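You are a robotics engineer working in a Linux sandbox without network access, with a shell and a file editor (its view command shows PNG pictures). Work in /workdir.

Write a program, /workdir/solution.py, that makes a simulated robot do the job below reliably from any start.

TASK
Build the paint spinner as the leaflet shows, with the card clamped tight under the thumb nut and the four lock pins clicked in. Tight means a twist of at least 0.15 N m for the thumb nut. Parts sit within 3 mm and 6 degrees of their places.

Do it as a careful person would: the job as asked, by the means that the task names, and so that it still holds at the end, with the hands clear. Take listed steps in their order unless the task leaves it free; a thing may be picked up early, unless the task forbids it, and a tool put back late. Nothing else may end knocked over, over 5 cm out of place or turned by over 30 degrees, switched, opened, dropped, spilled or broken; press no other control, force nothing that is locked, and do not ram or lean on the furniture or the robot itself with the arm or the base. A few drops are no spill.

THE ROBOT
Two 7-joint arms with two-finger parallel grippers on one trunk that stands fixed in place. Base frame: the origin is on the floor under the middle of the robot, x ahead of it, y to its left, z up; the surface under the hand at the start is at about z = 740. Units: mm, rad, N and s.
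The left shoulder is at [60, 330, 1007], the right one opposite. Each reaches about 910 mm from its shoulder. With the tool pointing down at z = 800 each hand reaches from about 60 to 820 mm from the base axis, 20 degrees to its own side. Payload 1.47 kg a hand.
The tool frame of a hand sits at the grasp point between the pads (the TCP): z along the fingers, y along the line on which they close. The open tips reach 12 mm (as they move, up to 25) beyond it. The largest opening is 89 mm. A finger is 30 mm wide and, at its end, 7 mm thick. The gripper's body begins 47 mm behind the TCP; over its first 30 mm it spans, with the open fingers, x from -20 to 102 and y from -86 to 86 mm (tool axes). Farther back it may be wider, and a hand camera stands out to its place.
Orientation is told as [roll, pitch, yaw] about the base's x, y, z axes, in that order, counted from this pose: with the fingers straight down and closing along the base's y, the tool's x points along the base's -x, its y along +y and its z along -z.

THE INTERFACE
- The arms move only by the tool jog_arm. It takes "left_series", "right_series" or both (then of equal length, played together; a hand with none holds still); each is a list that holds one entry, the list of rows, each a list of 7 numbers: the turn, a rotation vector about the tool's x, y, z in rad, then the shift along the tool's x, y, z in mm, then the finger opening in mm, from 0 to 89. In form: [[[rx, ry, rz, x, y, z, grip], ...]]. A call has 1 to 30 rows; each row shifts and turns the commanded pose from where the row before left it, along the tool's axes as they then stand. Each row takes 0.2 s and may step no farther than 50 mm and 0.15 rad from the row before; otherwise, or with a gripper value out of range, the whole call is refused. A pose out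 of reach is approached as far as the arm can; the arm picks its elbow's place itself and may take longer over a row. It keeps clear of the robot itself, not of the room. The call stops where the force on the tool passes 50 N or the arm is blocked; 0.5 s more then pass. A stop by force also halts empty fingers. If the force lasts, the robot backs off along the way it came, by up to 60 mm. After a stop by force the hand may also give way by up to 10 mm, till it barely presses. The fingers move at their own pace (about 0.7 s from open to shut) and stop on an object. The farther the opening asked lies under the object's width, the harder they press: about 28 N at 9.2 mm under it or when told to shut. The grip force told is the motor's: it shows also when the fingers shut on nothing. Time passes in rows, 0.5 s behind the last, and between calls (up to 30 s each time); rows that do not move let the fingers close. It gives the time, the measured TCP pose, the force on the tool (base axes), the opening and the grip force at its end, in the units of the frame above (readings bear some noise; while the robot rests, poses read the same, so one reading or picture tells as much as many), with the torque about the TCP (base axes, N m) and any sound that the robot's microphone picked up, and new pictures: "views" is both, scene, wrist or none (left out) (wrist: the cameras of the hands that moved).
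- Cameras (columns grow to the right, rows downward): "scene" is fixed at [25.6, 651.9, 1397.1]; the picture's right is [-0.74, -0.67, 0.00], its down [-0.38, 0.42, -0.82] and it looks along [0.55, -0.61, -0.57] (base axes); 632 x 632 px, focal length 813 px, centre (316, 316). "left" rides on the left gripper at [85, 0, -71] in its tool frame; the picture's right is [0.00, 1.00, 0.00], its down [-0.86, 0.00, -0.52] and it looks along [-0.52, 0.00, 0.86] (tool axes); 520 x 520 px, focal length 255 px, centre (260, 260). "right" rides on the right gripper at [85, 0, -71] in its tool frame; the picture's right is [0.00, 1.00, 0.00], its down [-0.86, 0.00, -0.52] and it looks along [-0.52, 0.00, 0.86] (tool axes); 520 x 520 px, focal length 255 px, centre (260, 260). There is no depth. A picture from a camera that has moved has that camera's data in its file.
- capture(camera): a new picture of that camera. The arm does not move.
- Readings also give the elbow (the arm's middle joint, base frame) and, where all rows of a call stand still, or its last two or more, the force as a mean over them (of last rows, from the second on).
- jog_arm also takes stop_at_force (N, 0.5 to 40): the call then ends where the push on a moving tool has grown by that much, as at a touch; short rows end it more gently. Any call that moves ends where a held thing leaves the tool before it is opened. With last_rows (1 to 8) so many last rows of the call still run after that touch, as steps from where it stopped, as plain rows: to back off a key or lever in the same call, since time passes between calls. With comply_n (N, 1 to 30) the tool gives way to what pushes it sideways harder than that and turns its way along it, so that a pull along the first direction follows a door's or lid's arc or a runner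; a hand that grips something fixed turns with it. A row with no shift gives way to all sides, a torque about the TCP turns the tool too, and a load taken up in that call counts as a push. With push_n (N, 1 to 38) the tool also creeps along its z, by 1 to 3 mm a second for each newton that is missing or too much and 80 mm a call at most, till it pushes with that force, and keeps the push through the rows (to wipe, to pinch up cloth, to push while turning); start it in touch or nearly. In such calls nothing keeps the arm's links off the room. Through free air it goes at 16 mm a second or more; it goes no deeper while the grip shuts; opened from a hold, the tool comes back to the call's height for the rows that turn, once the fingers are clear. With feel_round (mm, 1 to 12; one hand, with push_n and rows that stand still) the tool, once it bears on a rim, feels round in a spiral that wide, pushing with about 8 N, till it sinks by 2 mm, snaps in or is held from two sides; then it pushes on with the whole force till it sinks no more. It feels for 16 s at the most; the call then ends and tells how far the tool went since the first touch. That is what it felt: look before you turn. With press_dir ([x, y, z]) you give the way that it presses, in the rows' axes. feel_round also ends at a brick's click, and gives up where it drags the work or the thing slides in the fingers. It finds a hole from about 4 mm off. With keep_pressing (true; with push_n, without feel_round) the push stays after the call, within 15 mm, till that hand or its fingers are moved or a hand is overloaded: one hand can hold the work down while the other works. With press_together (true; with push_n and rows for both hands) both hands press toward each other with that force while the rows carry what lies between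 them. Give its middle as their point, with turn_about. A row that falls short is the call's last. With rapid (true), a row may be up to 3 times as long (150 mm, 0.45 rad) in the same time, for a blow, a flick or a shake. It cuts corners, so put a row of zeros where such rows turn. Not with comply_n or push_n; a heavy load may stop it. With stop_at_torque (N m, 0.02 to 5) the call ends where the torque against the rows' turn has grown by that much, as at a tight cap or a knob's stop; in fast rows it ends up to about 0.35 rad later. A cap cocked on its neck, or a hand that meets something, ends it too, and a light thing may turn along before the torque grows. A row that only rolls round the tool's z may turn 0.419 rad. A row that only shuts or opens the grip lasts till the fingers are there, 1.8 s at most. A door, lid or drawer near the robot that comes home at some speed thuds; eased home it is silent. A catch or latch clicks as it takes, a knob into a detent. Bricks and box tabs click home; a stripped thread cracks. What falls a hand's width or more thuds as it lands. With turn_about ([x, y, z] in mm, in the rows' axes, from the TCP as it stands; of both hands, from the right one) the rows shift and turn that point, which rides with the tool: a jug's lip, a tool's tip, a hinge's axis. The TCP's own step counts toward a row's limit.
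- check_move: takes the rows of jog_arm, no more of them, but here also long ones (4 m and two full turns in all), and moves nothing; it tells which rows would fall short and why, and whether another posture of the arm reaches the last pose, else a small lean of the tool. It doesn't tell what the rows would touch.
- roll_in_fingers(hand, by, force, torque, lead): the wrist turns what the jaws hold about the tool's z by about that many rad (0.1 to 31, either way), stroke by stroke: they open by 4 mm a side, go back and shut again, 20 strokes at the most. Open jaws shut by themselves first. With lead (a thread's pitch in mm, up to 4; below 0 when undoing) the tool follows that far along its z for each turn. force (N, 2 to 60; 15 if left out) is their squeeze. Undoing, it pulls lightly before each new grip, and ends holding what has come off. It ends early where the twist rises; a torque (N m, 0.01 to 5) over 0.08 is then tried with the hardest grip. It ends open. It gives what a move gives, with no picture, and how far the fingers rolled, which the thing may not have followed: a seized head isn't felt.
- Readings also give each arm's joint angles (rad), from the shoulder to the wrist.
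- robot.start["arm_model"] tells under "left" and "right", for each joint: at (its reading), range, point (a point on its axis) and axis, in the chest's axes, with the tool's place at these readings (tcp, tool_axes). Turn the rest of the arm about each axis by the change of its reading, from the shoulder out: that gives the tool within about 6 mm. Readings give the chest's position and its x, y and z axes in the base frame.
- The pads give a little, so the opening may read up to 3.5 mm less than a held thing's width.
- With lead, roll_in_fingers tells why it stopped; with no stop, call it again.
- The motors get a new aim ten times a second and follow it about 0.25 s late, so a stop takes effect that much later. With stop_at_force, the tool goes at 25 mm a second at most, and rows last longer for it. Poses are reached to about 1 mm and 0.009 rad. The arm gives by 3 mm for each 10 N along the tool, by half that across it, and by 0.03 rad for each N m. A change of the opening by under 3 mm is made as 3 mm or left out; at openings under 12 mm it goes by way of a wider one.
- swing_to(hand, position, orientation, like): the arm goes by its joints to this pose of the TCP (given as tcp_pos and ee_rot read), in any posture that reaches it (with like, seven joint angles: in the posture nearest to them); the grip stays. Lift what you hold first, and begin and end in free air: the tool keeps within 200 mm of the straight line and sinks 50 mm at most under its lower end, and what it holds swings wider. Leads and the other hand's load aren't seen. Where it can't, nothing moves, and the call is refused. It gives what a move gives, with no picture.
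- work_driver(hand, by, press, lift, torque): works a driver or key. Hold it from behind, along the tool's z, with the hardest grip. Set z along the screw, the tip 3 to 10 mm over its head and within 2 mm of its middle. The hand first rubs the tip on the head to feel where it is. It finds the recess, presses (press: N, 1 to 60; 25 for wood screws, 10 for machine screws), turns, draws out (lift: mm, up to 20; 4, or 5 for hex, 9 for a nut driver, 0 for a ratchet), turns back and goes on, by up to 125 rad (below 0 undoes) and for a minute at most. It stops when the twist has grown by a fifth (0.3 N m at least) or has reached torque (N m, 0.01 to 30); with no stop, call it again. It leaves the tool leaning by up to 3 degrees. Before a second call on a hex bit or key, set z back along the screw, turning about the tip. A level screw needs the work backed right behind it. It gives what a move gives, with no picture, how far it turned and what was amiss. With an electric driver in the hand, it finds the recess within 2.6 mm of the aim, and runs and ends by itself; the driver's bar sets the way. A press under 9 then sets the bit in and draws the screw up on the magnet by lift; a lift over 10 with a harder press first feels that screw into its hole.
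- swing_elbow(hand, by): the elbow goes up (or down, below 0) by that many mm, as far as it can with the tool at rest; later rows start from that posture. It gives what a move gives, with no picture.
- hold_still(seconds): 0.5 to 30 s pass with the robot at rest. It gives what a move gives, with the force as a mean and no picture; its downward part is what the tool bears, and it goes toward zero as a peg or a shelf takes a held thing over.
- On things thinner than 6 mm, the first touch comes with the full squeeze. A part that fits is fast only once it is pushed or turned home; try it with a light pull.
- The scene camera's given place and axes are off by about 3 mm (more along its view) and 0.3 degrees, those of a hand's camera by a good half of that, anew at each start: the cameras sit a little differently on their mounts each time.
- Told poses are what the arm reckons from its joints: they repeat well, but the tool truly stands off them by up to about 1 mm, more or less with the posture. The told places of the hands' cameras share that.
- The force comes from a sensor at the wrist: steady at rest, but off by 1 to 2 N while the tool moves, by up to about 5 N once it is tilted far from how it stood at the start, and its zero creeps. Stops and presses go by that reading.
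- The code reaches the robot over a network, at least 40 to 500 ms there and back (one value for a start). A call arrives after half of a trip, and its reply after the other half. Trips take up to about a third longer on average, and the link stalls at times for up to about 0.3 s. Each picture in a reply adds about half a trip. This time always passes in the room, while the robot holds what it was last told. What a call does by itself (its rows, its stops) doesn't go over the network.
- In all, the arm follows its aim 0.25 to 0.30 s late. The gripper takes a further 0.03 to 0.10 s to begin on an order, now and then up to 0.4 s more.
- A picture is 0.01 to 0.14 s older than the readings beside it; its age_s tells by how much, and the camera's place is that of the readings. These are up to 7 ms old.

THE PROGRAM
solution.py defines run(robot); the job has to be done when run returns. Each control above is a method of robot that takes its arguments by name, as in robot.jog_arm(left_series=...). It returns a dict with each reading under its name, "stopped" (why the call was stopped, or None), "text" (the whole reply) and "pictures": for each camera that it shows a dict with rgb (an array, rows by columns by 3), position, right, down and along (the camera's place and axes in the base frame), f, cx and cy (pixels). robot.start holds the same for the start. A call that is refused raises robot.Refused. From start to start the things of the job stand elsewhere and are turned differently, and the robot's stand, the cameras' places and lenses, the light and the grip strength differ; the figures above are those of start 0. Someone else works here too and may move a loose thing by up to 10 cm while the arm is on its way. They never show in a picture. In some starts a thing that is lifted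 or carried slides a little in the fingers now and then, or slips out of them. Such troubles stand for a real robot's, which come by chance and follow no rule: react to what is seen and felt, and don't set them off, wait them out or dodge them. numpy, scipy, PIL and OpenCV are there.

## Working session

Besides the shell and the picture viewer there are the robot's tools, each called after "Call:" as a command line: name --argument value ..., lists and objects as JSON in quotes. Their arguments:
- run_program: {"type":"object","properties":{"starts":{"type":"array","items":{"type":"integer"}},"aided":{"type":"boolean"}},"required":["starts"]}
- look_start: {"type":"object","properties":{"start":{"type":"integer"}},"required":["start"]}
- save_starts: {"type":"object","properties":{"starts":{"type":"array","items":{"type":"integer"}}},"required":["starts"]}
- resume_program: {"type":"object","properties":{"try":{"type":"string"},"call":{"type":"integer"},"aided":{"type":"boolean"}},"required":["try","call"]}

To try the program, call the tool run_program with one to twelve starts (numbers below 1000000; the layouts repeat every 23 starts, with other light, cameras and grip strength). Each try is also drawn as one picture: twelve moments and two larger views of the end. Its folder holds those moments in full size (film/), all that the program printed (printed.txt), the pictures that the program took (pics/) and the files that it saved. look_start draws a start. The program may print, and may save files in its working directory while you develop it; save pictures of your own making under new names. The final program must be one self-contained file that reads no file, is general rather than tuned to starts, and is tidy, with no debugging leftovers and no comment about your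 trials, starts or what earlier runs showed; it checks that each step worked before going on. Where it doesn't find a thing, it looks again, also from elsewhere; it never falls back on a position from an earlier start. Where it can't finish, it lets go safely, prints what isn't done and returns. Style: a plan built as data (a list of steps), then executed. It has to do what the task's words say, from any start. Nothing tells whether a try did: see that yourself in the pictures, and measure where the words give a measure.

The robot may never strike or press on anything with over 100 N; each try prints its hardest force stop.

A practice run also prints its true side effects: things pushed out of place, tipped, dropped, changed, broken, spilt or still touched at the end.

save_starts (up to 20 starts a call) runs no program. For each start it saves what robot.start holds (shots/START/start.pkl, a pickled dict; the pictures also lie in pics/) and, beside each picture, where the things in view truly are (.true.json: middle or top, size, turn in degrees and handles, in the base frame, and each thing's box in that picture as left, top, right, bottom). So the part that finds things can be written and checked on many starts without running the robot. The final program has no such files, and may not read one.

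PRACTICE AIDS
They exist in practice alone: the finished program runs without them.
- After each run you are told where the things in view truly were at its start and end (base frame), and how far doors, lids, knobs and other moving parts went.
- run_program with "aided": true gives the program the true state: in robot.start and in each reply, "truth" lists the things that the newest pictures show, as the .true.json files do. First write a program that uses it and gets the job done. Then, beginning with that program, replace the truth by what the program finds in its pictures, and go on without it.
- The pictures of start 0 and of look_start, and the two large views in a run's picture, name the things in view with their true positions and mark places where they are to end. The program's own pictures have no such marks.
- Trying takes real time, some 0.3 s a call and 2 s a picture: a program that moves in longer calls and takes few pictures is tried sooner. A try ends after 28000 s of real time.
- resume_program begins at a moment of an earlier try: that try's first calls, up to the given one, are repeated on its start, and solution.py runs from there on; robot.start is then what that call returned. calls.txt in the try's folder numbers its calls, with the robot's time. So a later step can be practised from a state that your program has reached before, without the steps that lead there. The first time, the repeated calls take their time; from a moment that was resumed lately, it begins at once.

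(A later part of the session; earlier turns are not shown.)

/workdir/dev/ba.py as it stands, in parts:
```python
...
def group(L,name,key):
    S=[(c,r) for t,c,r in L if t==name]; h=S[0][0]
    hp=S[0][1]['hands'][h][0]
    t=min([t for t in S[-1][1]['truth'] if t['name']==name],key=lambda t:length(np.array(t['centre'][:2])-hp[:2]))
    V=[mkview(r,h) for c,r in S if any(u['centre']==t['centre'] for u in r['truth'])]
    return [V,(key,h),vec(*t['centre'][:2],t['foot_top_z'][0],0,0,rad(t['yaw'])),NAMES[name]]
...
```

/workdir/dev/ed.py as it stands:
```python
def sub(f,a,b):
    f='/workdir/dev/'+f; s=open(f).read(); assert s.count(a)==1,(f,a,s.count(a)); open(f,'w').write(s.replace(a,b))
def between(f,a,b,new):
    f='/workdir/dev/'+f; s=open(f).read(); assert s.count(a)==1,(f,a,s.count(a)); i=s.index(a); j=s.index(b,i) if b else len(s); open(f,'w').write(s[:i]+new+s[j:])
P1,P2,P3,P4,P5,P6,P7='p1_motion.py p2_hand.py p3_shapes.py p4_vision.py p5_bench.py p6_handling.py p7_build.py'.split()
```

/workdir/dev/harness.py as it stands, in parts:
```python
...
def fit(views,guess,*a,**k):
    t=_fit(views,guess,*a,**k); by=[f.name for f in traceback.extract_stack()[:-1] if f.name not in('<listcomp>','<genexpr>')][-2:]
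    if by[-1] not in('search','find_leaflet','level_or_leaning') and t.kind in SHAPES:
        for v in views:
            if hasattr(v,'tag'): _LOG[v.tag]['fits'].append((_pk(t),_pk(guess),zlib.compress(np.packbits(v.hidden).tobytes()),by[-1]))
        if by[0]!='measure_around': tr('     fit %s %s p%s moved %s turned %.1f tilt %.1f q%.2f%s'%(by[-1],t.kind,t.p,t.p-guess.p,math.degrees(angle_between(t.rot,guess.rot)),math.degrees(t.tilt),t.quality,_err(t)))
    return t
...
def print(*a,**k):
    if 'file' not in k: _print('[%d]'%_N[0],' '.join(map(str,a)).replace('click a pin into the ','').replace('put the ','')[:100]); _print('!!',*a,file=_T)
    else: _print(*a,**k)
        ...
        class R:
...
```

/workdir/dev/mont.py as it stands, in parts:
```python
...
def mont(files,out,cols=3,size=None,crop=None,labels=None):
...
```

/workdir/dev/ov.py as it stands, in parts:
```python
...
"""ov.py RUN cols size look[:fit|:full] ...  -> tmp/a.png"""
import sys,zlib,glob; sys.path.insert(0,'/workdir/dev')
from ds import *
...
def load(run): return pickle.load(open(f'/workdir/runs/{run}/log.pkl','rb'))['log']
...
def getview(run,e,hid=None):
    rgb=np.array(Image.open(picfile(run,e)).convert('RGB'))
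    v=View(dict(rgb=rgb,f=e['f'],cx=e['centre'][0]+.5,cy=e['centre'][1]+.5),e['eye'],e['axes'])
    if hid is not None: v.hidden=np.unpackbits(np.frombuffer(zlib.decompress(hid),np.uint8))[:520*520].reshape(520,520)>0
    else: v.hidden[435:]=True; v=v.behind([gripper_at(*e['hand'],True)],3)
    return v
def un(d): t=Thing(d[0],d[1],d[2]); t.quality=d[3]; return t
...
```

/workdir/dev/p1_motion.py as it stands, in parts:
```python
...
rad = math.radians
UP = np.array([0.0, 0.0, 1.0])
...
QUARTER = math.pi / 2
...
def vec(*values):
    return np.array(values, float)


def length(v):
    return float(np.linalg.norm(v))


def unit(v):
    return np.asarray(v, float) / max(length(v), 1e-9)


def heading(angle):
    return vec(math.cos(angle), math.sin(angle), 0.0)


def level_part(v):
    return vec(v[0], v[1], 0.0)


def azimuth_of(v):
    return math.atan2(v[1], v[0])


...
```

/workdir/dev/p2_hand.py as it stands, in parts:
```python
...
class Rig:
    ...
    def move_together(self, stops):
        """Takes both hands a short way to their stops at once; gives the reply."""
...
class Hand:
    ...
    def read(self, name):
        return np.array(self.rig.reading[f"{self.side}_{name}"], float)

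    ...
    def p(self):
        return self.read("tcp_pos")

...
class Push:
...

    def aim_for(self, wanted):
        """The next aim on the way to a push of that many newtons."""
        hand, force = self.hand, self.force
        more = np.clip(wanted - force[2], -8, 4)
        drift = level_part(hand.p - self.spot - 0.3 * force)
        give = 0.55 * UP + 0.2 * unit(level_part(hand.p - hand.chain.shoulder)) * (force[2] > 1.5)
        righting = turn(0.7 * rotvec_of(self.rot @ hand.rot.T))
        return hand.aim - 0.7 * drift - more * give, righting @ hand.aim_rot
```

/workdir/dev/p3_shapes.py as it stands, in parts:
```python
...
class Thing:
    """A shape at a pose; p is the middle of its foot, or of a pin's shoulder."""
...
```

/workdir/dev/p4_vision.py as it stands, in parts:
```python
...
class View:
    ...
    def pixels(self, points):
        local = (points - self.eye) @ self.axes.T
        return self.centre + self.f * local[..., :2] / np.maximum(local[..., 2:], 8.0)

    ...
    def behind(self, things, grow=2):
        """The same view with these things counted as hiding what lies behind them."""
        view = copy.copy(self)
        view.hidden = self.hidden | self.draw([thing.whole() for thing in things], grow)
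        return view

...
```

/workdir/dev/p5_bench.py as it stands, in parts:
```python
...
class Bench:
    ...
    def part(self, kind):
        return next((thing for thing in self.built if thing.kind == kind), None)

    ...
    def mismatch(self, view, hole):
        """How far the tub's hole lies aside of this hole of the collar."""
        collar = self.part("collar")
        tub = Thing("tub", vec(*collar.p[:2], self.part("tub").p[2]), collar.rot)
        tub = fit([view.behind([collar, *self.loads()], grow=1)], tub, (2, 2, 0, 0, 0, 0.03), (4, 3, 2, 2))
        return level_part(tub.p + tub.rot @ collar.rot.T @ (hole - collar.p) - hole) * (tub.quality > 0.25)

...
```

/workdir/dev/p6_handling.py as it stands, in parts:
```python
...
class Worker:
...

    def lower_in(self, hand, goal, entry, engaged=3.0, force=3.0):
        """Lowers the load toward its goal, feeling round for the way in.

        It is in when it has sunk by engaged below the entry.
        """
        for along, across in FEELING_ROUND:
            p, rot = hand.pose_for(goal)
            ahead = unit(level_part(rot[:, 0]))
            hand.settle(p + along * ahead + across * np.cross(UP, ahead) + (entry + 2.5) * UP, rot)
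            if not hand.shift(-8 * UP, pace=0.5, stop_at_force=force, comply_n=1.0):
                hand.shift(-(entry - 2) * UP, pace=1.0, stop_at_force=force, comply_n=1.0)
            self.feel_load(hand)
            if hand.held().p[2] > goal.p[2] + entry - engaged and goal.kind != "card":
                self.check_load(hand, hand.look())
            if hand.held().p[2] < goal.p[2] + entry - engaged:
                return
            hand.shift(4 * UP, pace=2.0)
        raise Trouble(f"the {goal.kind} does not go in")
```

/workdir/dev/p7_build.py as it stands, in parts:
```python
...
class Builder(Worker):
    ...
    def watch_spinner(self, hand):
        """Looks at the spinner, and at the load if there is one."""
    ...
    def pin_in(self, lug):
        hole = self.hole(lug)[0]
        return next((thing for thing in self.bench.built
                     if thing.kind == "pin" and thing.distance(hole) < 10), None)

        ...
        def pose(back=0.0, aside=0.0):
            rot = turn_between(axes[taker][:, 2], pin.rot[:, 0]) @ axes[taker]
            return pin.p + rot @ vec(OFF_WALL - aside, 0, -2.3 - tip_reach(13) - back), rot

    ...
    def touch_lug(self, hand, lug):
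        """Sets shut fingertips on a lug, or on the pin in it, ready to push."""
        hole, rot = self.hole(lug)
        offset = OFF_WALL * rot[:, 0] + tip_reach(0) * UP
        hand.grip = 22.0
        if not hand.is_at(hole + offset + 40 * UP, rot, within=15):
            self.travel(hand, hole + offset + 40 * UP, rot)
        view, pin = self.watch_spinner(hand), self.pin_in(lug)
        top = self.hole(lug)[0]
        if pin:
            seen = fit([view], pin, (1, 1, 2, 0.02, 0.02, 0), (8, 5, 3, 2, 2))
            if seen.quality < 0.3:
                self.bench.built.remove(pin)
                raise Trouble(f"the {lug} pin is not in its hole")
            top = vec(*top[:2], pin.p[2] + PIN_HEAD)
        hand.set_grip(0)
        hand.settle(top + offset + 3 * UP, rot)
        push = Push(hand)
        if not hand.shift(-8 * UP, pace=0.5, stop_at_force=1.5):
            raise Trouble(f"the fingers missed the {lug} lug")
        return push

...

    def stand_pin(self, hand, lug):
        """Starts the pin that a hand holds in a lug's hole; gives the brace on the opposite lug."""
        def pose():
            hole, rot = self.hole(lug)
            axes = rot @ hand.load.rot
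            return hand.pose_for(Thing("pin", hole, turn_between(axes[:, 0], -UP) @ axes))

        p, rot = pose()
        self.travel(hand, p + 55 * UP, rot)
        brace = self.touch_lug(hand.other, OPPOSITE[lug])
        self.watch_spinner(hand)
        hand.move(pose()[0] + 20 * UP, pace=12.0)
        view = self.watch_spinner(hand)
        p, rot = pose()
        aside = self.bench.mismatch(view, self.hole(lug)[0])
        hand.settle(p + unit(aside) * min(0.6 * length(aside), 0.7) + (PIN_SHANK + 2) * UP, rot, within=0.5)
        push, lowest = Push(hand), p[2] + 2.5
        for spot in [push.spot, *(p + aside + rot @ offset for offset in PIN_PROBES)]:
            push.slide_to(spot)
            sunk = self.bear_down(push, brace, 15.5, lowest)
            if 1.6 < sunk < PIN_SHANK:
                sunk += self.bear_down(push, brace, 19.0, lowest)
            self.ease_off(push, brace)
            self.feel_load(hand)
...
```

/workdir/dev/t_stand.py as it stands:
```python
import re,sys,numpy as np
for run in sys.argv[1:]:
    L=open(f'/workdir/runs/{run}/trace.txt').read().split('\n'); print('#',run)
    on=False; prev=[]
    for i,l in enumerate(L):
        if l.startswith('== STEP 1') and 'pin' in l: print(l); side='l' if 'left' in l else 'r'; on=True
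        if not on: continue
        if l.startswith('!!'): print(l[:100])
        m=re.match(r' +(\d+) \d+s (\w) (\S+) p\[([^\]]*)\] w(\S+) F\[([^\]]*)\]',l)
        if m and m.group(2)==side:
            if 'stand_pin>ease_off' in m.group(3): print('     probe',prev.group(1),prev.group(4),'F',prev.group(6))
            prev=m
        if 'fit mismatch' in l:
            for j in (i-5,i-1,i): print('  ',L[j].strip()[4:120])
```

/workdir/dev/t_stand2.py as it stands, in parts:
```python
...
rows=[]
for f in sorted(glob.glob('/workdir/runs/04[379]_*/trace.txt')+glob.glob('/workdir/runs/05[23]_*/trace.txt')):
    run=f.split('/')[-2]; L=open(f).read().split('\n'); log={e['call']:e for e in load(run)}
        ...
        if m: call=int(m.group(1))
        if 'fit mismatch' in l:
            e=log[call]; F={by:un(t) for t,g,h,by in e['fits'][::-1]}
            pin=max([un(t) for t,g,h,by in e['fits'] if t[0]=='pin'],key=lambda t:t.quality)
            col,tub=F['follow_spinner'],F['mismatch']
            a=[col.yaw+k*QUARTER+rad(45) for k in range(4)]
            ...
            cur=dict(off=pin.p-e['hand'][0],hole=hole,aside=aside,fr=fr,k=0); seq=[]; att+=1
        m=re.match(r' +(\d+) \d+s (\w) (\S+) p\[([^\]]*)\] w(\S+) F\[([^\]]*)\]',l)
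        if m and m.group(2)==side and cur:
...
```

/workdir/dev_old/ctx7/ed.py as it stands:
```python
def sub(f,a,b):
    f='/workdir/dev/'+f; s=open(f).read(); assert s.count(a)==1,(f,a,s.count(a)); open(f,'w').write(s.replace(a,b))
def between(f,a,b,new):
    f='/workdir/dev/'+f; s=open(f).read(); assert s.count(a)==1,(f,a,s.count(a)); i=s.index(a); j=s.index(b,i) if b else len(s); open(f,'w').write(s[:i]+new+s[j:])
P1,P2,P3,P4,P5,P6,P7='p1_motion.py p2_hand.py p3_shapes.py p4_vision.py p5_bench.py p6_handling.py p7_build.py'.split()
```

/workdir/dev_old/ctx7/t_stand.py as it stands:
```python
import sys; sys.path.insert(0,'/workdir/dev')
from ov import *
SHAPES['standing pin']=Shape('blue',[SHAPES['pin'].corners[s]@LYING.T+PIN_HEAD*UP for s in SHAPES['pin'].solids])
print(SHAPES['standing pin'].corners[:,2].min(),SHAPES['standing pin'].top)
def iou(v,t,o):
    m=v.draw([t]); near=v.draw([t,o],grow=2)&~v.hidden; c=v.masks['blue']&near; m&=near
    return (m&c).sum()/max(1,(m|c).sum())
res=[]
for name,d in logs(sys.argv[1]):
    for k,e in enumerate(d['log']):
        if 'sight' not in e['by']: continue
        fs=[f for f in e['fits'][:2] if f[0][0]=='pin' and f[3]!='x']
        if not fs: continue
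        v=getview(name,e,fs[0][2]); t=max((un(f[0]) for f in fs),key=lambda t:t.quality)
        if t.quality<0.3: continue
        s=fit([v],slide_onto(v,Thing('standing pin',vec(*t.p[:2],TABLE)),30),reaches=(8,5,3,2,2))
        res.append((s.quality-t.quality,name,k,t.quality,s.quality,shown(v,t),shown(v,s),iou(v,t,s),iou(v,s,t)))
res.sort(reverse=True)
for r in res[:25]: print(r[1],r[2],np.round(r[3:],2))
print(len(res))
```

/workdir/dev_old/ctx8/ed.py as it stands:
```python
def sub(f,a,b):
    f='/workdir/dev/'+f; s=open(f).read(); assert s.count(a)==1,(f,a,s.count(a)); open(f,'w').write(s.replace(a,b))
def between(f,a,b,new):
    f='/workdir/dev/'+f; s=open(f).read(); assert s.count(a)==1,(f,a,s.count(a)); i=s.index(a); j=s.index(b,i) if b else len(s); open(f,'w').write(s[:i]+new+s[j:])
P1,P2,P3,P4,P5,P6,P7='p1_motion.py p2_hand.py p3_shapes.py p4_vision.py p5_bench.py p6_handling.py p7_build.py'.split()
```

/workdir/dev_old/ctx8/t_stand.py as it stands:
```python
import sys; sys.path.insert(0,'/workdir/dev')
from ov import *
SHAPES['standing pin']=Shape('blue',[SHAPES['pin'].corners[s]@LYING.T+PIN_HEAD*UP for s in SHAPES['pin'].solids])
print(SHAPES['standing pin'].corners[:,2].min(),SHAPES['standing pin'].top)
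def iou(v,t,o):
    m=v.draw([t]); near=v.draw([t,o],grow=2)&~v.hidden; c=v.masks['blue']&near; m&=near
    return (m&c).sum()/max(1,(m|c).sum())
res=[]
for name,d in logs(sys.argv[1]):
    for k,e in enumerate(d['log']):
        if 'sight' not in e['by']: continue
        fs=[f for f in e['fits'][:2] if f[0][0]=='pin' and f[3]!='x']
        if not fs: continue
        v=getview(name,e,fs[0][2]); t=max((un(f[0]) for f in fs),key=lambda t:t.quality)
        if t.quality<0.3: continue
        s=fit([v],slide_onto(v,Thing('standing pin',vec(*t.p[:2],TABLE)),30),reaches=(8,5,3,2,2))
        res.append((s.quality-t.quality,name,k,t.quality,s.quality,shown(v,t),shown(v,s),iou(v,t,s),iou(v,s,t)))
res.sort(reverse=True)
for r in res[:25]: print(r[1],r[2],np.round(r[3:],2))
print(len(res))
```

```bash
cd /workdir; cat > dev/t_stand3.py <<'EOF'
import pickle,numpy as np
np.set_printoptions(precision=2,suppress=True,linewidth=200)
rows=pickle.load(open('/workdir/tmp/stand.pkl','rb')); R=np.array([r[1:] for r in rows])
d,a,h0,h1=R[:,3:5],R[:,5:7],R[:,7],R[:,8]
use=h0>7.0; ok=h1<7
def tab(name,x,bins,m):
    print(name,' '.join(f'[{lo},{hi}):{ok[m&(x>=lo)&(x<hi)].sum()}/{(m&(x>=lo)&(x<hi)).sum()}' for lo,hi in zip(bins,bins[1:])))
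B=[0,.4,.8,1.2,1.6,2,2.5,5]
first=R[:,2]==0
for nm,m in (('first',first),('later',~first&use)):
    print(nm,m.sum(),ok[m].sum())
    tab(' |d|',np.linalg.norm(d,axis=1),B,m); tab(' |d-a|',np.linalg.norm(d-a,axis=1),B,m); tab(' |a|',np.linalg.norm(a,axis=1),B,m)
    for k,n in enumerate(('rad','tan')):
        tab(' d '+n,d[:,k],[-4,-1.5,-1,-.5,0,.5,1,1.5,4],m); tab(' a '+n,a[:,k],[-4,-1.5,-1,-.5,0,.5,1,1.5,4],m)
    tab(' step',R[:,0],[10,11,12,13,14],m)
for r,o in zip(rows,ok):
    if r[3]==0 and not o or r[3]>0 and o: print(r[0],r[1:4],np.array(r[4:]),'OK' if o else '')
EOF
python3 dev/t_stand3.py
```

```text
first 204 186
 |d| [0,0.4):64/67 [0.4,0.8):80/86 [0.8,1.2):37/46 [1.2,1.6):4/4 [1.6,2):1/1 [2,2.5):0/0 [2.5,5):0/0
 |d-a| [0,0.4):73/75 [0.4,0.8):79/84 [0.8,1.2):28/36 [1.2,1.6):2/5 [1.6,2):1/1 [2,2.5):0/0 [2.5,5):3/3
 |a| [0,0.4):55/55 [0.4,0.8):67/67 [0.8,1.2):39/42 [1.2,1.6):15/22 [1.6,2):6/14 [2,2.5):1/1 [2.5,5):2/2
 d rad [-4,-1.5):0/0 [-1.5,-1):2/2 [-1,-0.5):18/26 [-0.5,0):84/90 [0,0.5):62/64 [0.5,1):19/20 [1,1.5):1/2 [1.5,4):0/0
 a rad [-4,-1.5):1/8 [-1.5,-1):6/11 [-1,-0.5):23/24 [-0.5,0):67/67 [0,0.5):74/77 [0.5,1):13/13 [1,1.5):2/4 [1.5,4):0/0
 d tan [-4,-1.5):0/0 [-1.5,-1):3/3 [-1,-0.5):34/37 [-0.5,0):69/76 [0,0.5):60/66 [0.5,1):20/22 [1,1.5):0/0 [1.5,4):0/0
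 a tan [-4,-1.5):2/2 [-1.5,-1):10/11 [-1,-0.5):30/38 [-0.5,0):52/56 [0,0.5):60/62 [0.5,1):21/23 [1,1.5):6/7 [1.5,4):4/4
 step [10,11):42/57 [11,12):49/52 [12,13):50/50 [13,14):45/45
later 73 11
 |d| [0,0.4):0/2 [0.4,0.8):4/11 [0.8,1.2):1/10 [1.2,1.6):1/10 [1.6,2):1/10 [2,2.5):2/14 [2.5,5):2/15
 |d-a| [0,0.4):1/11 [0.4,0.8):1/10 [0.8,1.2):2/12 [1.2,1.6):2/14 [1.6,2):2/11 [2,2.5):3/12 [2.5,5):0/3
 |a| [0,0.4):0/0 [0.4,0.8):0/0 [0.8,1.2):1/10 [1.2,1.6):5/26 [1.6,2):4/36 [2,2.5):0/0 [2.5,5):1/1
 d rad [-4,-1.5):1/10 [-1.5,-1):2/19 [-1,-0.5):2/14 [-0.5,0):4/13 [0,0.5):2/5 [0.5,1):0/2 [1,1.5):0/5 [1.5,4):0/4
 a rad [-4,-1.5):6/30 [-1.5,-1):0/21 [-1,-0.5):1/3 [-0.5,0):1/1 [0,0.5):1/8 [0.5,1):0/0 [1,1.5):2/10 [1.5,4):0/0
 d tan [-4,-1.5):0/11 [-1.5,-1):1/9 [-1,-0.5):3/14 [-0.5,0):2/12 [0,0.5):0/5 [0.5,1):1/6 [1,1.5):0/6 [1.5,4):4/10
 a tan [-4,-1.5):0/0 [-1.5,-1):1/1 [-1,-0.5):4/31 [-0.5,0):3/19 [0,0.5):1/9 [0.5,1):1/7 [1,1.5):0/5 [1.5,4):1/1
 step [10,11):9/59 [11,12):2/14 [12,13):0/0 [13,14):0/0
043_start26 (10, 1, 1) [-0.87 -3.18 -0.51 -3.66  6.45  6.35 17.2 ] OK
043_start26 (10, 1, 2) [-0.63 -4.97 -0.51 -3.66  6.55  6.45 15.8 ] OK
043_start26 (10, 1, 3) [ 1.17 -3.38 -0.51 -3.66  6.35  6.25 15.6 ] OK
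043_start26 (10, 1, 4) [-0.63 -1.64 -0.51 -3.66  6.25  6.15 17.1 ] OK
043_start26 (10, 1, 5) [-2.57 -3.21 -0.51 -3.66  6.25  6.15 18.6 ] OK
043_start26 (10, 2, 1) [ 0.62 -5.59  0.34 -5.35  6.11  4.01 19.6 ] OK
043_start26 (10, 2, 2) [ 0.4  -7.56  0.34 -5.35  4.11  4.01 16.8 ] OK
043_start26 (10, 2, 3) [ 1.76 -5.35  0.34 -5.35  4.01  3.91 16.9 ] OK
043_start26 (10, 2, 4) [ 0.99 -3.48  0.34 -5.35  4.01  4.01 15.8 ] OK
043_start26 (10, 2, 5) [-0.31 -5.76  0.34 -5.35  4.11  3.91 17.9 ] OK
043_start26 (10, 3, 1) [-0.2   2.13 -0.39  2.8   8.08  3.78 21.3 ] OK
047_start43 (11, 1, 0) [-0.31  0.15 -1.43 -0.5  10.62  9.92 17.9 ] 
047_start57 (10, 1, 0) [-0.46 -0.66  0.17 -1.5   8.82  8.02 15.1 ] 
047_start57 (10, 1, 1) [ 0.3  -1.46  0.17 -1.5   8.12  3.32 19.  ] OK
047_start60 (10, 1, 0) [ 0.83 -0.1   1.21 -0.38  9.52  8.52 17.8 ] 
047_start60 (10, 1, 5) [-0.02 -0.5   1.21 -0.38  8.42  4.52 19.6 ] OK
047_start61 (10, 1, 0) [-0.34 -0.41 -1.48 -0.59  8.62  7.72 16.6 ] 
047_start61 (10, 1, 2) [-1.21 -2.09 -1.48 -0.59  5.82 -0.08 11.4 ] OK
049_start64 (10, 1, 0) [-0.78  0.78 -1.65  0.9   9.07  8.37 17.1 ] 
049_start64 (10, 1, 5) [-2.48  0.89 -1.65  0.9   8.47  4.17 20.7 ] OK
049_start66 (10, 1, 0) [ 1.1   0.17  1.19 -0.57  9.67  8.67 18.9 ] 
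049_start66 (10, 1, 5) [-0.66 -0.48  1.19 -0.57  8.87  5.27 19.9 ] OK
049_start73 (10, 1, 0) [-0.98 -0.39 -1.56 -0.79  9.84  8.64 16.9 ] 
049_start73 (10, 1, 4) [-1.15  1.53 -1.56 -0.79  9.04  4.34 20.1 ] OK
052_start75 (10, 1, 0) [-0.31 -0.37 -1.54 -0.52  9.34  8.44 17.1 ] 
052_start75 (10, 1, 3) [-0.31 -0.37 -1.54 -0.52  8.84  6.34 19.5 ] OK
052_start75 (10, 1, 4) [-0.84  1.06 -1.54 -0.52  6.34 -0.16 16.7 ] OK
053_start88 (10, 1, 0) [-0.88  0.43 -1.61  0.11  9.86  8.76 17.6 ] 
053_start88 (10, 1, 4) [-1.16  2.26 -1.61  0.11  9.16  5.36 19.6 ] OK
053_start89 (10, 1, 0) [-0.63 -0.01 -1.63  0.21  9.29  8.79 15.8 ] 
053_start90 (10, 1, 0) [ 0.28  0.25  0.44  1.09  9.49  8.39 19.  ] 
053_start90 (10, 2, 0) [ 0.41  0.64  0.32  1.    8.74  8.24 17.  ] 
053_start90 (10, 2, 3) [ 1.76  0.7   0.32  1.    6.84  0.04 15.7 ] OK
053_start90 (11, 1, 0) [-0.24  0.11 -1.65 -0.1  10.94 10.04 16.4 ] 
053_start90 (11, 2, 0) [-0.41  0.28 -1.55 -0.09 10.85 10.35 16.2 ] 
053_start90 (11, 2, 3) [-0.02 -0.72 -1.55 -0.09  7.45  6.65 17.4 ] OK
053_start90 (11, 2, 4) [-0.71  1.92 -1.55 -0.09  9.45  6.05 20.  ] OK
053_start91 (10, 1, 0) [-0.79 -0.53 -0.78 -0.67  9.43  8.63 19.4 ] 
053_start91 (10, 1, 3) [ 0.06 -0.66 -0.78 -0.67  9.33  6.23 20.  ] OK
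053_start94 (10, 1, 0) [-0.82 -0.78 -1.46 -0.78  8.59  7.69 17.3 ] 
053_start94 (10, 2, 0) [-0.7  -0.09 -1.36 -0.84  8.98  8.28 16.2 ] 
053_start94 (10, 3, 0) [-0.73 -0.45 -1.48 -0.96  9.11  8.11 16.1 ] 
053_start94 (10, 4, 1) [-0.79 -0.7  -1.27 -0.67  5.54  2.94 16.7 ] OK
```

```bash
cd /workdir; cat > dev/t_col.py <<'EOF'
import re,sys,glob,pickle,numpy as np
sys.path.insert(0,'/workdir/dev')
from ov import *
np.set_printoptions(precision=1,suppress=True,linewidth=200,sign=' ',floatmode='fixed')
out=[]
for f in sorted(glob.glob('/workdir/runs/04[79]_*/trace.txt')+glob.glob('/workdir/runs/05[23]_*/trace.txt')):
    run=f.split('/')[-2]; txt=open(f).read()
    if '== STEP 11' not in txt: continue
    S=txt[txt.index('== STEP 9'):txt.index('== STEP 10')].split('\n'); log=load(run)
    calls=[re.match(r' +(\d+) \d+s (\w) (\S+) p\[([^\]]*)\] w(\S+) F\[([^\]]*)\]',l) for l in S]; calls=[m for m in calls if m]
    P=lambda m:np.array(m.group(4).split(),float)
    st=[m for m in calls if 'lower_in>settle' in m.group(3) or 'lower_in' not in m.group(3) and int(m.group(1))<max([int(x.group(1)) for x in calls if 'lower_in' in x.group(3)])][-1]
    sh=[m for m in calls if 'lower_in>shift' in m.group(3)][-1]
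    c9=int(calls[-1].group(1))
    e=[e for e in log if any(by=='confirm' and t[0]=='collar' for t,g,h,by in e['fits'])][-1]
    t,g,h,by=[x for x in e['fits'] if x[3]=='confirm'][-1]; col=un(t); goal=un([x for x in e['fits'] if x[3]=='confirm'][0][1])
    v=getview(run,e,h); tub=fit([v.behind([col],grow=1)],Thing('tub',vec(*col.p[:2],762),col.rot),(2,2,0,0,0,.03),(4,3,2,2))
    e2=[e for e in log if any(by=='mismatch' for t,g,h,by in e['fits'])][0]; F={by:un(t) for t,g,h,by in e2['fits']}
    m=(F['follow_spinner'].p-F['mismatch'].p)[:2]
    print(run.ljust(12),e['side'][0],'drift',(P(sh)-P(st))[:2],'col-goal',(col.p-goal.p)[:2],'col-tub(conf)',(col.p-tub.p)[:2],f'q{tub.quality:.2f}','col-tub(pin)',m,'F',sh.group(6),'grip at',np.round(np.degrees(azimuth_of(P(sh)-col.p))))
    out.append([*(P(sh)-P(st))[:2],*(col.p-goal.p)[:2],*(col.p-tub.p)[:2],*m])
out=np.array(out); np.set_printoptions(precision=2)
for k,n in enumerate(('drift','col-goal','conf')): print(n,'rms',np.sqrt((out[:,2*k:2*k+2]**2).mean(0)),'rms diff to pin',np.sqrt(((out[:,2*k:2*k+2]-out[:,6:])**2).mean(0)))
print('pin rms',np.sqrt((out[:,6:]**2).mean(0)),'mean',out[:,6:].mean(0))
EOF
python3 dev/t_col.py
```

```text
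047_start24  r drift [ 0.2 -0.6] col-goal [-0.8 -0.1] col-tub(conf) [-0.6  0.3] q0.05 col-tub(pin) [-0.0  0.4] F  0.4 -0.3  0.7 grip at -107.0
047_start30  r drift [-0.1  0.7] col-goal [ 0.7  0.5] col-tub(conf) [ 0.0  0.0] q0.00 col-tub(pin) [ 0.4  0.7] F 0.4 0.2 0.5 grip at -91.0
047_start39  r drift [ 0.8 -0.2] col-goal [ 0.1  0.4] col-tub(conf) [-0.0 -0.1] q0.04 col-tub(pin) [ 0.3  0.0] F 0.1 0.3 0.5 grip at -90.0
047_start41  r drift [-0.2  0.3] col-goal [ 0.2 -0.3] col-tub(conf) [ 0.5 -0.4] q0.11 col-tub(pin) [ 0.2  0.6] F 0.2 0.4 0.  grip at 179.0
047_start43  r drift [ 0.6 -0.8] col-goal [ 1.2 -0.2] col-tub(conf) [ 0.0  0.0] q0.00 col-tub(pin) [ 1.0 -0.4] F -0.4  0.7  0.7 grip at -91.0
047_start44  r drift [ 0.8  0.1] col-goal [ 0.7  0.2] col-tub(conf) [ 0.5 -1.1] q0.15 col-tub(pin) [ 0.3  0.8] F -0.3  0.   1.4 grip at -90.0
047_start48  r drift [ 0.1 -0.2] col-goal [ 0.1  0.7] col-tub(conf) [-0.3 -0.2] q0.07 col-tub(pin) [ 0.1  0.3] F 0.1 0.2 0.8 grip at -89.0
047_start51  r drift [-0.4 -0.3] col-goal [-0.3  0.5] col-tub(conf) [-0.2 -0.2] q0.08 col-tub(pin) [-0.0  0.3] F -0.1 -0.1  2.  grip at -90.0
047_start55  r drift [-0.1 -0.4] col-goal [-0.3  0.0] col-tub(conf) [-0.1  0.3] q0.09 col-tub(pin) [ 0.1  0.8] F 0.5 0.4 0.2 grip at -89.0
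047_start57  r drift [-0.4  0.4] col-goal [-0.3  0.5] col-tub(conf) [-0.6  0.5] q0.09 col-tub(pin) [-0.8  0.5] F  0.  -0.1  0.7 grip at -90.0
047_start60  r drift [-0.5  0.0] col-goal [-0.0 -0.2] col-tub(conf) [ 0.0  0.0] q0.00 col-tub(pin) [-0.8 -0.9] F -0.4 -0.4  0.5 grip at -89.0
047_start61  r drift [ 0.0  0.2] col-goal [-0.1  1.1] col-tub(conf) [ 0.3  0.6] q0.08 col-tub(pin) [ 0.6  1.5] F -0.6 -1.2  1.  grip at -88.0
049_start62  r drift [ 0.7  0.1] col-goal [ 0.3  0.9] col-tub(conf) [ 0.4  0.7] q0.08 col-tub(pin) [ 0.6  1.2] F -0.3 -0.1  0.9 grip at -90.0
049_start64  r drift [ 0.4  0.5] col-goal [ 0.5 -0.3] col-tub(conf) [ 0.3  0.1] q0.11 col-tub(pin) [ 1.5  0.8] F  0.4  0.2 -0.4 grip at 179.0
049_start65  r drift [ 0.9  0.5] col-goal [ 0.5  1.0] col-tub(conf) [ 0.0  0.0] q0.00 col-tub(pin) [-0.1  0.2] F 0.1 1.1 2.2 grip at -9.0
049_start66  r drift [-0.3 -0.3] col-goal [-0.5  0.6] col-tub(conf) [-1.1 -0.8] q0.07 col-tub(pin) [-1.2 -0.5] F 0.3 1.3 0.9 grip at -91.0
049_start69  r drift [ 0.1 -1.1] col-goal [ 0.6 -0.2] col-tub(conf) [ 0.0  0.0] q0.00 col-tub(pin) [ 0.8 -0.3] F 0.  0.4 0.7 grip at -89.0
049_start70  r drift [-0.1  0.2] col-goal [-0.1  0.7] col-tub(conf) [ 0.0  0.0] q0.00 col-tub(pin) [-0.3  0.9] F -0.9  0.3  0.6 grip at -107.0
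049_start71  r drift [ 0.2  0.0] col-goal [-0.2  0.7] col-tub(conf) [ 0.0  0.2] q0.06 col-tub(pin) [ 0.0  0.6] F 0.2 0.7 0.9 grip at -89.0
049_start73  r drift [ 0.0  0.0] col-goal [-0.2  0.1] col-tub(conf) [ 0.0  0.0] q0.00 col-tub(pin) [ 0.7  1.5] F 0.6 0.2 1.2 grip at -180.0
052_start74  r drift [-0.9  0.1] col-goal [-0.3  0.2] col-tub(conf) [-0.1 -0.1] q0.07 col-tub(pin) [ 0.1  0.5] F 0.8 0.  0.8 grip at -89.0
052_start75  r drift [ 0.5  0.2] col-goal [ 0.3  0.3] col-tub(conf) [ 0.0  0.0] q0.00 col-tub(pin) [ 1.1  1.1] F -0.1  0.4  0.7 grip at -89.0
052_start76  r drift [ 0.8  0.0] col-goal [ 0.6  0.4] col-tub(conf) [ 0.2  0.1] q0.06 col-tub(pin) [ 0.4 -0.2] F 0.  0.5 0.2 grip at -90.0
052_start77  r drift [ 0.9  0.3] col-goal [ 0.6  0.8] col-tub(conf) [ 0.0  0.0] q0.00 col-tub(pin) [-0.1  0.6] F 0.  0.  1.2 grip at -94.0
052_start78  r drift [-0.1  0.3] col-goal [ 0.1  0.2] col-tub(conf) [ 0.1  0.2] q0.08 col-tub(pin) [ 0.0  0.4] F -0.7  0.   0.6 grip at -89.0
052_start79  r drift [-0.2  0.4] col-goal [-0.6 -0.0] col-tub(conf) [-0.6 -0.3] q0.07 col-tub(pin) [-0.8 -0.2] F 0.1 0.  0.1 grip at -89.0
052_start80  r drift [ 0.4  0.2] col-goal [-0.0  1.1] col-tub(conf) [ 0.0  0.0] q0.00 col-tub(pin) [-0.1 -1.0] F 0.2 0.2 0.4 grip at -90.0
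052_start82  r drift [ 0.2 -0.3] col-goal [-0.2  0.1] col-tub(conf) [-0.6 -0.3] q0.07 col-tub(pin) [-0.6 -0.2] F 0.  0.2 0.3 grip at -90.0
052_start84  r drift [ 0.5 -0.1] col-goal [ 0.5  0.1] col-tub(conf) [ 0.0  0.4] q0.10 col-tub(pin) [ 0.7  0.4] F -0.4 -0.4  0.7 grip at -89.0
052_start85  r drift [ 0.5  0.1] col-goal [ 0.6  0.3] col-tub(conf) [ 0.0  0.0] q0.00 col-tub(pin) [ 0.7 -0.1] F -0.3 -0.1  1.1 grip at -93.0
053_start86  r drift [ 0.5  0.5] col-goal [-0.2  1.1] col-tub(conf) [ 0.0  0.0] q0.00 col-tub(pin) [ 0.0  0.6] F  0.8 -0.2  0.7 grip at -154.0
053_start87  r drift [ 0.0  0.4] col-goal [ 0.3  0.2] col-tub(conf) [ 0.0  0.0] q0.00 col-tub(pin) [-0.0  1.0] F 0.  0.5 0.4 grip at -180.0
053_start88  r drift [ 0.5  0.8] col-goal [ 0.2  0.0] col-tub(conf) [ 0.0  0.0] q0.00 col-tub(pin) [ 1.3  1.0] F  0.  -0.3  0.9 grip at -6.0
053_start89  r drift [ 0.6  0.1] col-goal [ 1.0 -0.2] col-tub(conf) [ 0.0  0.0] q0.00 col-tub(pin) [ 1.3  1.0] F -0.5  0.3  0.  grip at -90.0
053_start90  r drift [ 0.3 -0.1] col-goal [ 1.1  0.1] col-tub(conf) [ 0.0  0.0] q0.00 col-tub(pin) [ 0.4 -1.0] F -0.3 -0.5  0.1 grip at -90.0
053_start91  r drift [ 0.2  0.7] col-goal [-0.2  0.6] col-tub(conf) [-0.3  0.2] q0.05 col-tub(pin) [-0.1  1.2] F 0.2 0.3 0.6 grip at 176.0
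053_start92  r drift [ 0.3 -0.7] col-goal [ 0.8  0.8] col-tub(conf) [ 0.0  0.0] q0.00 col-tub(pin) [ 0.9  0.4] F -0.8  0.2  0.  grip at -90.0
053_start93  r drift [ 0.7  0.3] col-goal [ 0.8  0.2] col-tub(conf) [ 0.0  0.0] q0.00 col-tub(pin) [ 0.9  0.6] F -0.2 -0.4  0.  grip at -107.0
053_start94  r drift [-0.2  0.5] col-goal [-0.3  1.7] col-tub(conf) [-0.0  1.2] q0.08 col-tub(pin) [ 0.5  1.6] F 0.3 0.4 0.7 grip at -90.0
053_start95  r drift [-0.2  0.0] col-goal [ 0.8  0.2] col-tub(conf) [ 0.7 -0.6] q0.08 col-tub(pin) [ 0.9 -0.0] F -0.2 -0.5  1.1 grip at -89.0
053_start96  r drift [ 0.7  0.1] col-goal [ 0.5  0.1] col-tub(conf) [ 0.9  0.2] q0.14 col-tub(pin) [ 0.9  0.8] F -0.2 -0.2  1.3 grip at -175.0
053_start97  r drift [ 0.7  0.3] col-goal [ 0.3  0.8] col-tub(conf) [ 0.0  0.0] q0.00 col-tub(pin) [-0.4  1.0] F  0.3 -0.7  0.4 grip at -90.0
drift rms [ 0.48  0.41] rms diff to pin [ 0.59  0.70]
col-goal rms [ 0.52  0.58] rms diff to pin [ 0.49  0.69]
conf rms [ 0.36  0.36] rms diff to pin [ 0.55  0.74]
pin rms [ 0.66  0.78] mean [ 0.27  0.44]
```

```bash
cd /workdir/dev; cat > _v.py <<'EOF'
import sys; sys.path.insert(0,'/workdir/dev')
from ov import *
ims=[];lab=[]
for run,k in (('053_start94',49),('053_start94',51),('053_start94',75),('053_start94',77),('053_start89',None)):
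    L=load(run)
    if k is None: k=[i for i,e in enumerate(L) if any(by=='mismatch' for t,g,h,by in e['fits'])][0]
    e=L[k]; v=getview(run,e); col=[un(t) for t,g,h,by in e['fits'] if by=='follow_spinner'][0]
    hole=min([col.p+80.9*heading(col.yaw+rad(45)+j*QUARTER)+9*UP for j in range(4)],key=lambda h:length(h-e['hand'][0]))
    x,y=v.pixels(hole).astype(int); im=np.pad(v.rgb,((60,60),(60,60),(0,0)))[y:y+120,x:x+120].astype(np.uint8)
    ims.append(cv2.resize(im,(480,480),interpolation=cv2.INTER_CUBIC)); lab.append(f'{run} {k}')
mont(ims,'/workdir/tmp/a.png',3,labels=lab)
EOF
python3 _v.py
```

```text
(no output)
```

View /workdir/tmp/a.png

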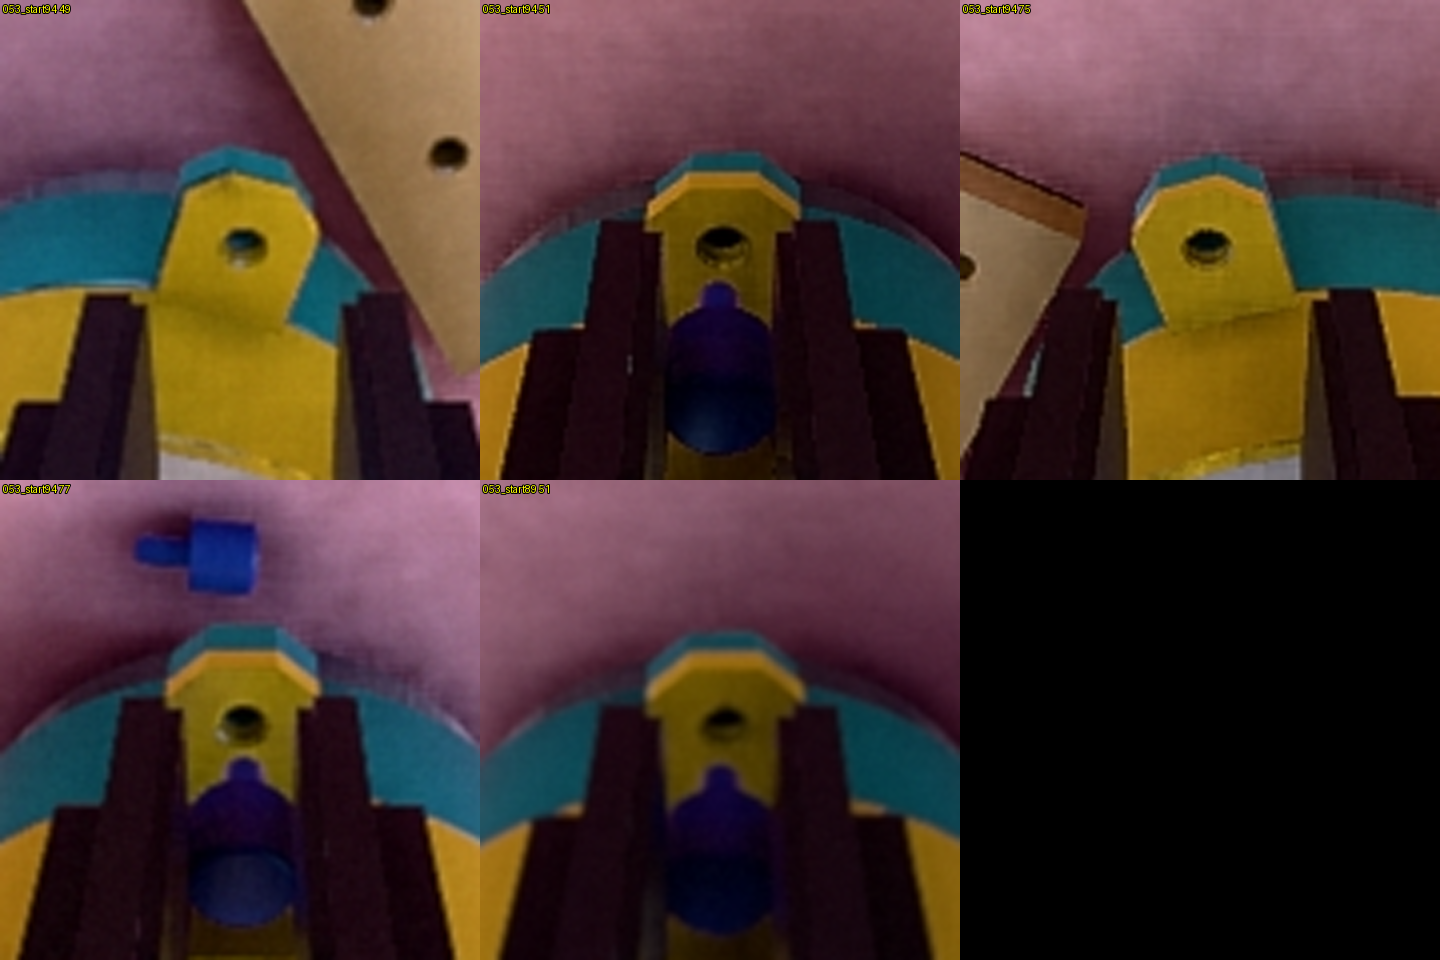

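```bash
cd /workdir/dev; cat > _e.py <<'EOF'
from ed import *
sub(P2,'''    def aim_for(self, wanted):''','''    def drag(self, step):
        """Draws what lies under the fingertips along, with a light push."""
        self.spot = self.spot + step
        for _ in range(3):
            self.hand.rig.move_together({self.hand: self.aim_for(3.5)})

    def aim_for(self, wanted):''')
sub(P7,'''    def stand_pin(self, hand, lug):''','''    def line_up(self, hand, brace, lug):
        """Lets the brace shift the collar till a lug's holes line up; gives the mismatch that is left."""
        for tries_left in reversed(range(4)):
            view = self.watch_spinner(hand)
            hole, rot = self.hole(lug)
            aside = self.bench.mismatch(view, hole)
            outward = unit(level_part(hole - self.bench.part("collar").p))
            if abs(aside @ outward) < 0.75 or not tries_left:
                return aside
            brace.drag(outward * np.clip(aside @ outward, -2, 2))

    def stand_pin(self, hand, lug):''')
sub(P7,'''        view = self.watch_spinner(hand)
        p, rot = pose()
        aside = self.bench.mismatch(view, self.hole(lug)[0])
''','''        aside = self.line_up(hand, brace, lug)
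        p, rot = pose()
''')
sub(P7,'''            hole, rot = self.hole(lug)
            aside = self''','''            hole = self.hole(lug)[0]
            aside = self''')
EOF
python3 _e.py; cat mk.py; cd ..; python3 dev/mk.py --resume 053_start94 10 --last 10
```

```text
#!/usr/bin/env python3
"""mk.py [--final] [--last N] [--resume RUN STEP] [--exp file]"""
import sys,pickle,base64,zlib,glob,ast
a=sys.argv[1:]; D='/workdir/dev/'
src=''.join(open(f).read() for f in sorted(glob.glob(D+'p[0-9]_*.py')))
if '--final' not in a:
    first,last,state=0,99,''
    if '--last' in a: last=int(a[a.index('--last')+1])
    if '--resume' in a:
        i=a.index('--resume'); first=int(a[i+2]); S=pickle.load(open(f'/workdir/runs/{a[i+1]}/log.pkl','rb'))['states'][first]
        state=base64.b64encode(zlib.compress(pickle.dumps(S))).decode(); print('resume',a[i+1],'call',S['call'])
    src+=f'\nFIRST,LAST,STATE={first},{last},{state!r}\n'+open(D+'harness.py').read()
    if '--exp' in a: src+=open(D+a[a.index('--exp')+1]).read()
ast.parse(src); open('/workdir/solution.py','w').write(src); print(len(src.split('\n')),'lines')
resume 053_start94 call 346
2392 lines
```

Call:
resume_program --try "053_start94" --call 346 --aided true

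```text
start 94: the program ran to its end; ended at 903 s after 170 calls; force stops 0; side effects: none; picture: runs/054_start94/film.png
truly, at the start (base frame, mm): spinner base middle [683.0, -37.0, 768.0], turned 179.0 degrees; drip tub middle [650.0, 194.0, 755.0], turned 92.0 degrees; thrust bearing middle [451.0, -145.0, 745.0], turned 70.0 degrees; spinner platter middle [457.0, 126.0, 758.0], turned -112.0 degrees; spin card middle [494.0, -241.0, 759.0], turned -87.0 degrees; splash collar middle [576.0, -412.0, 759.0], turned -48.0 degrees; thumb nut middle [664.0, -144.0, 747.0], turned 18.0 degrees; lock pin middle [457.0, 295.0, 747.0], turned 97.0 degrees; lock pin middle [591.0, -152.0, 747.0], turned -16.0 degrees; lock pin middle [419.0, -99.0, 747.0], turned 8.0 degrees; lock pin middle [615.0, -213.0, 747.0], turned 2.0 degrees; card rest middle [494.0, -241.0, 749.0], turned -87.0 degrees; pin holder middle [505.0, -50.0, 748.0], turned -90.0 degrees; platter rest middle [505.0, 125.0, 749.0], turned -90.0 degrees
truly, at the end (base frame, mm): spinner base middle [594.0, 0.0, 768.0], turned -180.0 degrees; drip tub middle [594.0, 0.0, 777.0], turned 90.0 degrees; spinner platter middle [594.0, 0.0, 801.0], turned 170.0 degrees; spin card middle [595.0, 1.0, 802.0], turned -132.0 degrees; splash collar middle [594.0, 0.0, 806.0], turned 0.0 degrees; thumb nut middle [594.0, 0.0, 810.0], turned -64.0 degrees; lock pin middle [457.0, 295.0, 747.0], turned 97.0 degrees; lock pin middle [651.0, 58.0, 797.0], turned -34.0 degrees; lock pin middle [419.0, -99.0, 747.0], turned 8.0 degrees; lock pin middle [615.0, -213.0, 747.0], turned 2.0 degrees; pin holder middle [505.0, -50.0, 748.0], turned -90.0 degrees; platter rest middle [505.0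, 125.0, 749.0], turned -90.0 degrees; card rest middle [494.0, -241.0, 749.0], turned -88.0 degrees; spinner leaflet middle [899.0, -45.0, 873.0], turned -90.0 degrees
[451] far left lug: the pin does not go in
[516] The paint spinner is built.
calls 516 time 902.7
```

```bash
cd /workdir; python3 dev/t_stand.py 054_start94; grep -n "drag\|fit mismatch" runs/054_start94/trace.txt | sed 's/ q\[.*\]//' | cut -c1-170
```

```text
# 054_start94
== STEP 10 click a pin into the far left lug (call 346)
   check_load pin p[653.64  59.97 817.  ] moved [-0.02  0.02  0.4 ] turned 0.0 tilt 89.8 q0.92 err [0.6 1.  0.6] tilt1 
   follow_spinner collar p[596.87   2.36 787.  ] moved [-0.08  0.18  0.  ] turned 0.0 tilt 0.0 q0.85 err [1.9 0.4 0.4] 
   mismatch tub p[596.27   0.82 762.  ] moved [-0.6  -1.54  0.  ] turned 0.1 tilt 0.0 q0.36 err [1.3 0.8 0. ] tilt0 dya
   check_load pin p[653.64  59.97 816.9 ] moved [-0.02  0.02  0.3 ] turned 0.0 tilt 89.8 q0.88 err [0.6 1.  0.5] tilt1 
   follow_spinner collar p[593.86  -0.51 787.  ] moved [-3.   -2.87  0.  ] turned 0.0 tilt 0.0 q0.52 err [-0.1 -0.5 -1.
   mismatch tub p[594.    -1.12 762.  ] moved [ 0.13 -0.61  0.  ] turned 0.1 tilt 0.0 q0.42 err [-0.  -1.1 -2. ] tilt2 
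     probe 404 656.   61.8 833.7 F -1.2  0.  17.9
     probe 410 656.   61.6 833.4 F -2.7 -0.8 16.6
     probe 421 657.8  61.2 831.3 F  0.1  1.5 17. 
     probe 431 657.3  63.1 831.1 F -2.5 -1.3 16.9
     probe 440 655.6  63.8 831.2 F  0.7  1.9 20.1
     probe 448 655.   61.  830.7 F  0.4  3.6 18.9
!! click a pin into the far left lug: the pin does not go in
   check_load pin p[652.39  60.32 817.8 ] moved [ 0.01 -0.01  1.1 ] turned 0.0 tilt 90.2 q0.79 err [ 0.4 -0.7 -0.6] til
   follow_spinner collar p[596.15   2.   787.  ] moved [-0.26  0.06  0.  ] turned 0.1 tilt 0.0 q0.84 err [1.2 1.  0.4] 
   mismatch tub p[595.72   0.49 762.  ] moved [-0.43 -1.51  0.  ] turned 0.1 tilt 0.0 q0.39 err [1.7 0.5 0. ] tilt0 dya
   check_load pin p[652.29  60.42 817.74] moved [ 0.   -0.    1.05] turned 0.0 tilt 90.2 q0.79 err [ 0.3 -0.6 -0.6] til
   follow_spinner collar p[594.26   0.19 787.  ] moved [-1.89 -1.81  0.  ] turned 0.1 tilt 0.0 q0.57 err [ 0.3 -0.8 -1.
   mismatch tub p[594.16  -0.75 762.  ] moved [-0.1  -0.94  0.  ] turned 0.1 tilt 0.0 q0.43 err [ 0.2 -0.7 -1. ] tilt1 
     probe 487 656.   62.6 827.4 F -1.8 -0.8 16.1
     probe 495 656.1  62.4 826.  F  1.1 -0.4 13.3
!! The paint spinner is built.
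54:     fit mismatch tub p[596.27   0.82 762.  ] moved [-0.6  -1.54  0.  ] turned 0.1 tilt 0.0 q0.36 err [1.3 0.8 0. ] tilt0 dyaw 0.3
55:   389 684s r line_up>drag>move_together p[533.2 -62.1 820.3] w0.0 F[1.2 1.  3. ] T[-0.05  0.06  0.03] 
56:   390 686s r line_up>drag>move_together p[532.7 -63.  819.6] w0.0 F[0.9 1.  3.5] T[-0.04  0.1   0.03] 
57:   391 688s r line_up>drag>move_together p[532.7 -63.1 819.6] w0.0 F[0.8 0.7 3.5] T[-0.01  0.09  0.02] 
64:     fit mismatch tub p[594.    -1.12 762.  ] moved [ 0.13 -0.61  0.  ] turned 0.1 tilt 0.0 q0.42 err [-0.  -1.1 -2. ] tilt2 dyaw 0.4
189:     fit mismatch tub p[595.72   0.49 762.  ] moved [-0.43 -1.51  0.  ] turned 0.1 tilt 0.0 q0.39 err [1.7 0.5 0. ] tilt0 dyaw 0.7
190:   467 817s r line_up>drag>move_together p[534.2 -63.5 820.2] w0.0 F[ 0.4 -0.1  3.4] T[-0.06  0.09  0.02] 
191:   468 819s r line_up>drag>move_together p[534.  -64.1 819.8] w0.0 F[0.8 1.4 3.3] T[-0.04  0.04  0.03] 
192:   469 821s r line_up>drag>move_together p[533.2 -64.4 819.8] w0.0 F[1.7 1.7 3. ] T[-0.01  0.05  0.02] 
199:     fit mismatch tub p[594.16  -0.75 762.  ] moved [-0.1  -0.94  0.  ] turned 0.1 tilt 0.0 q0.43 err [ 0.2 -0.7 -1. ] tilt1 dyaw 0.6
```

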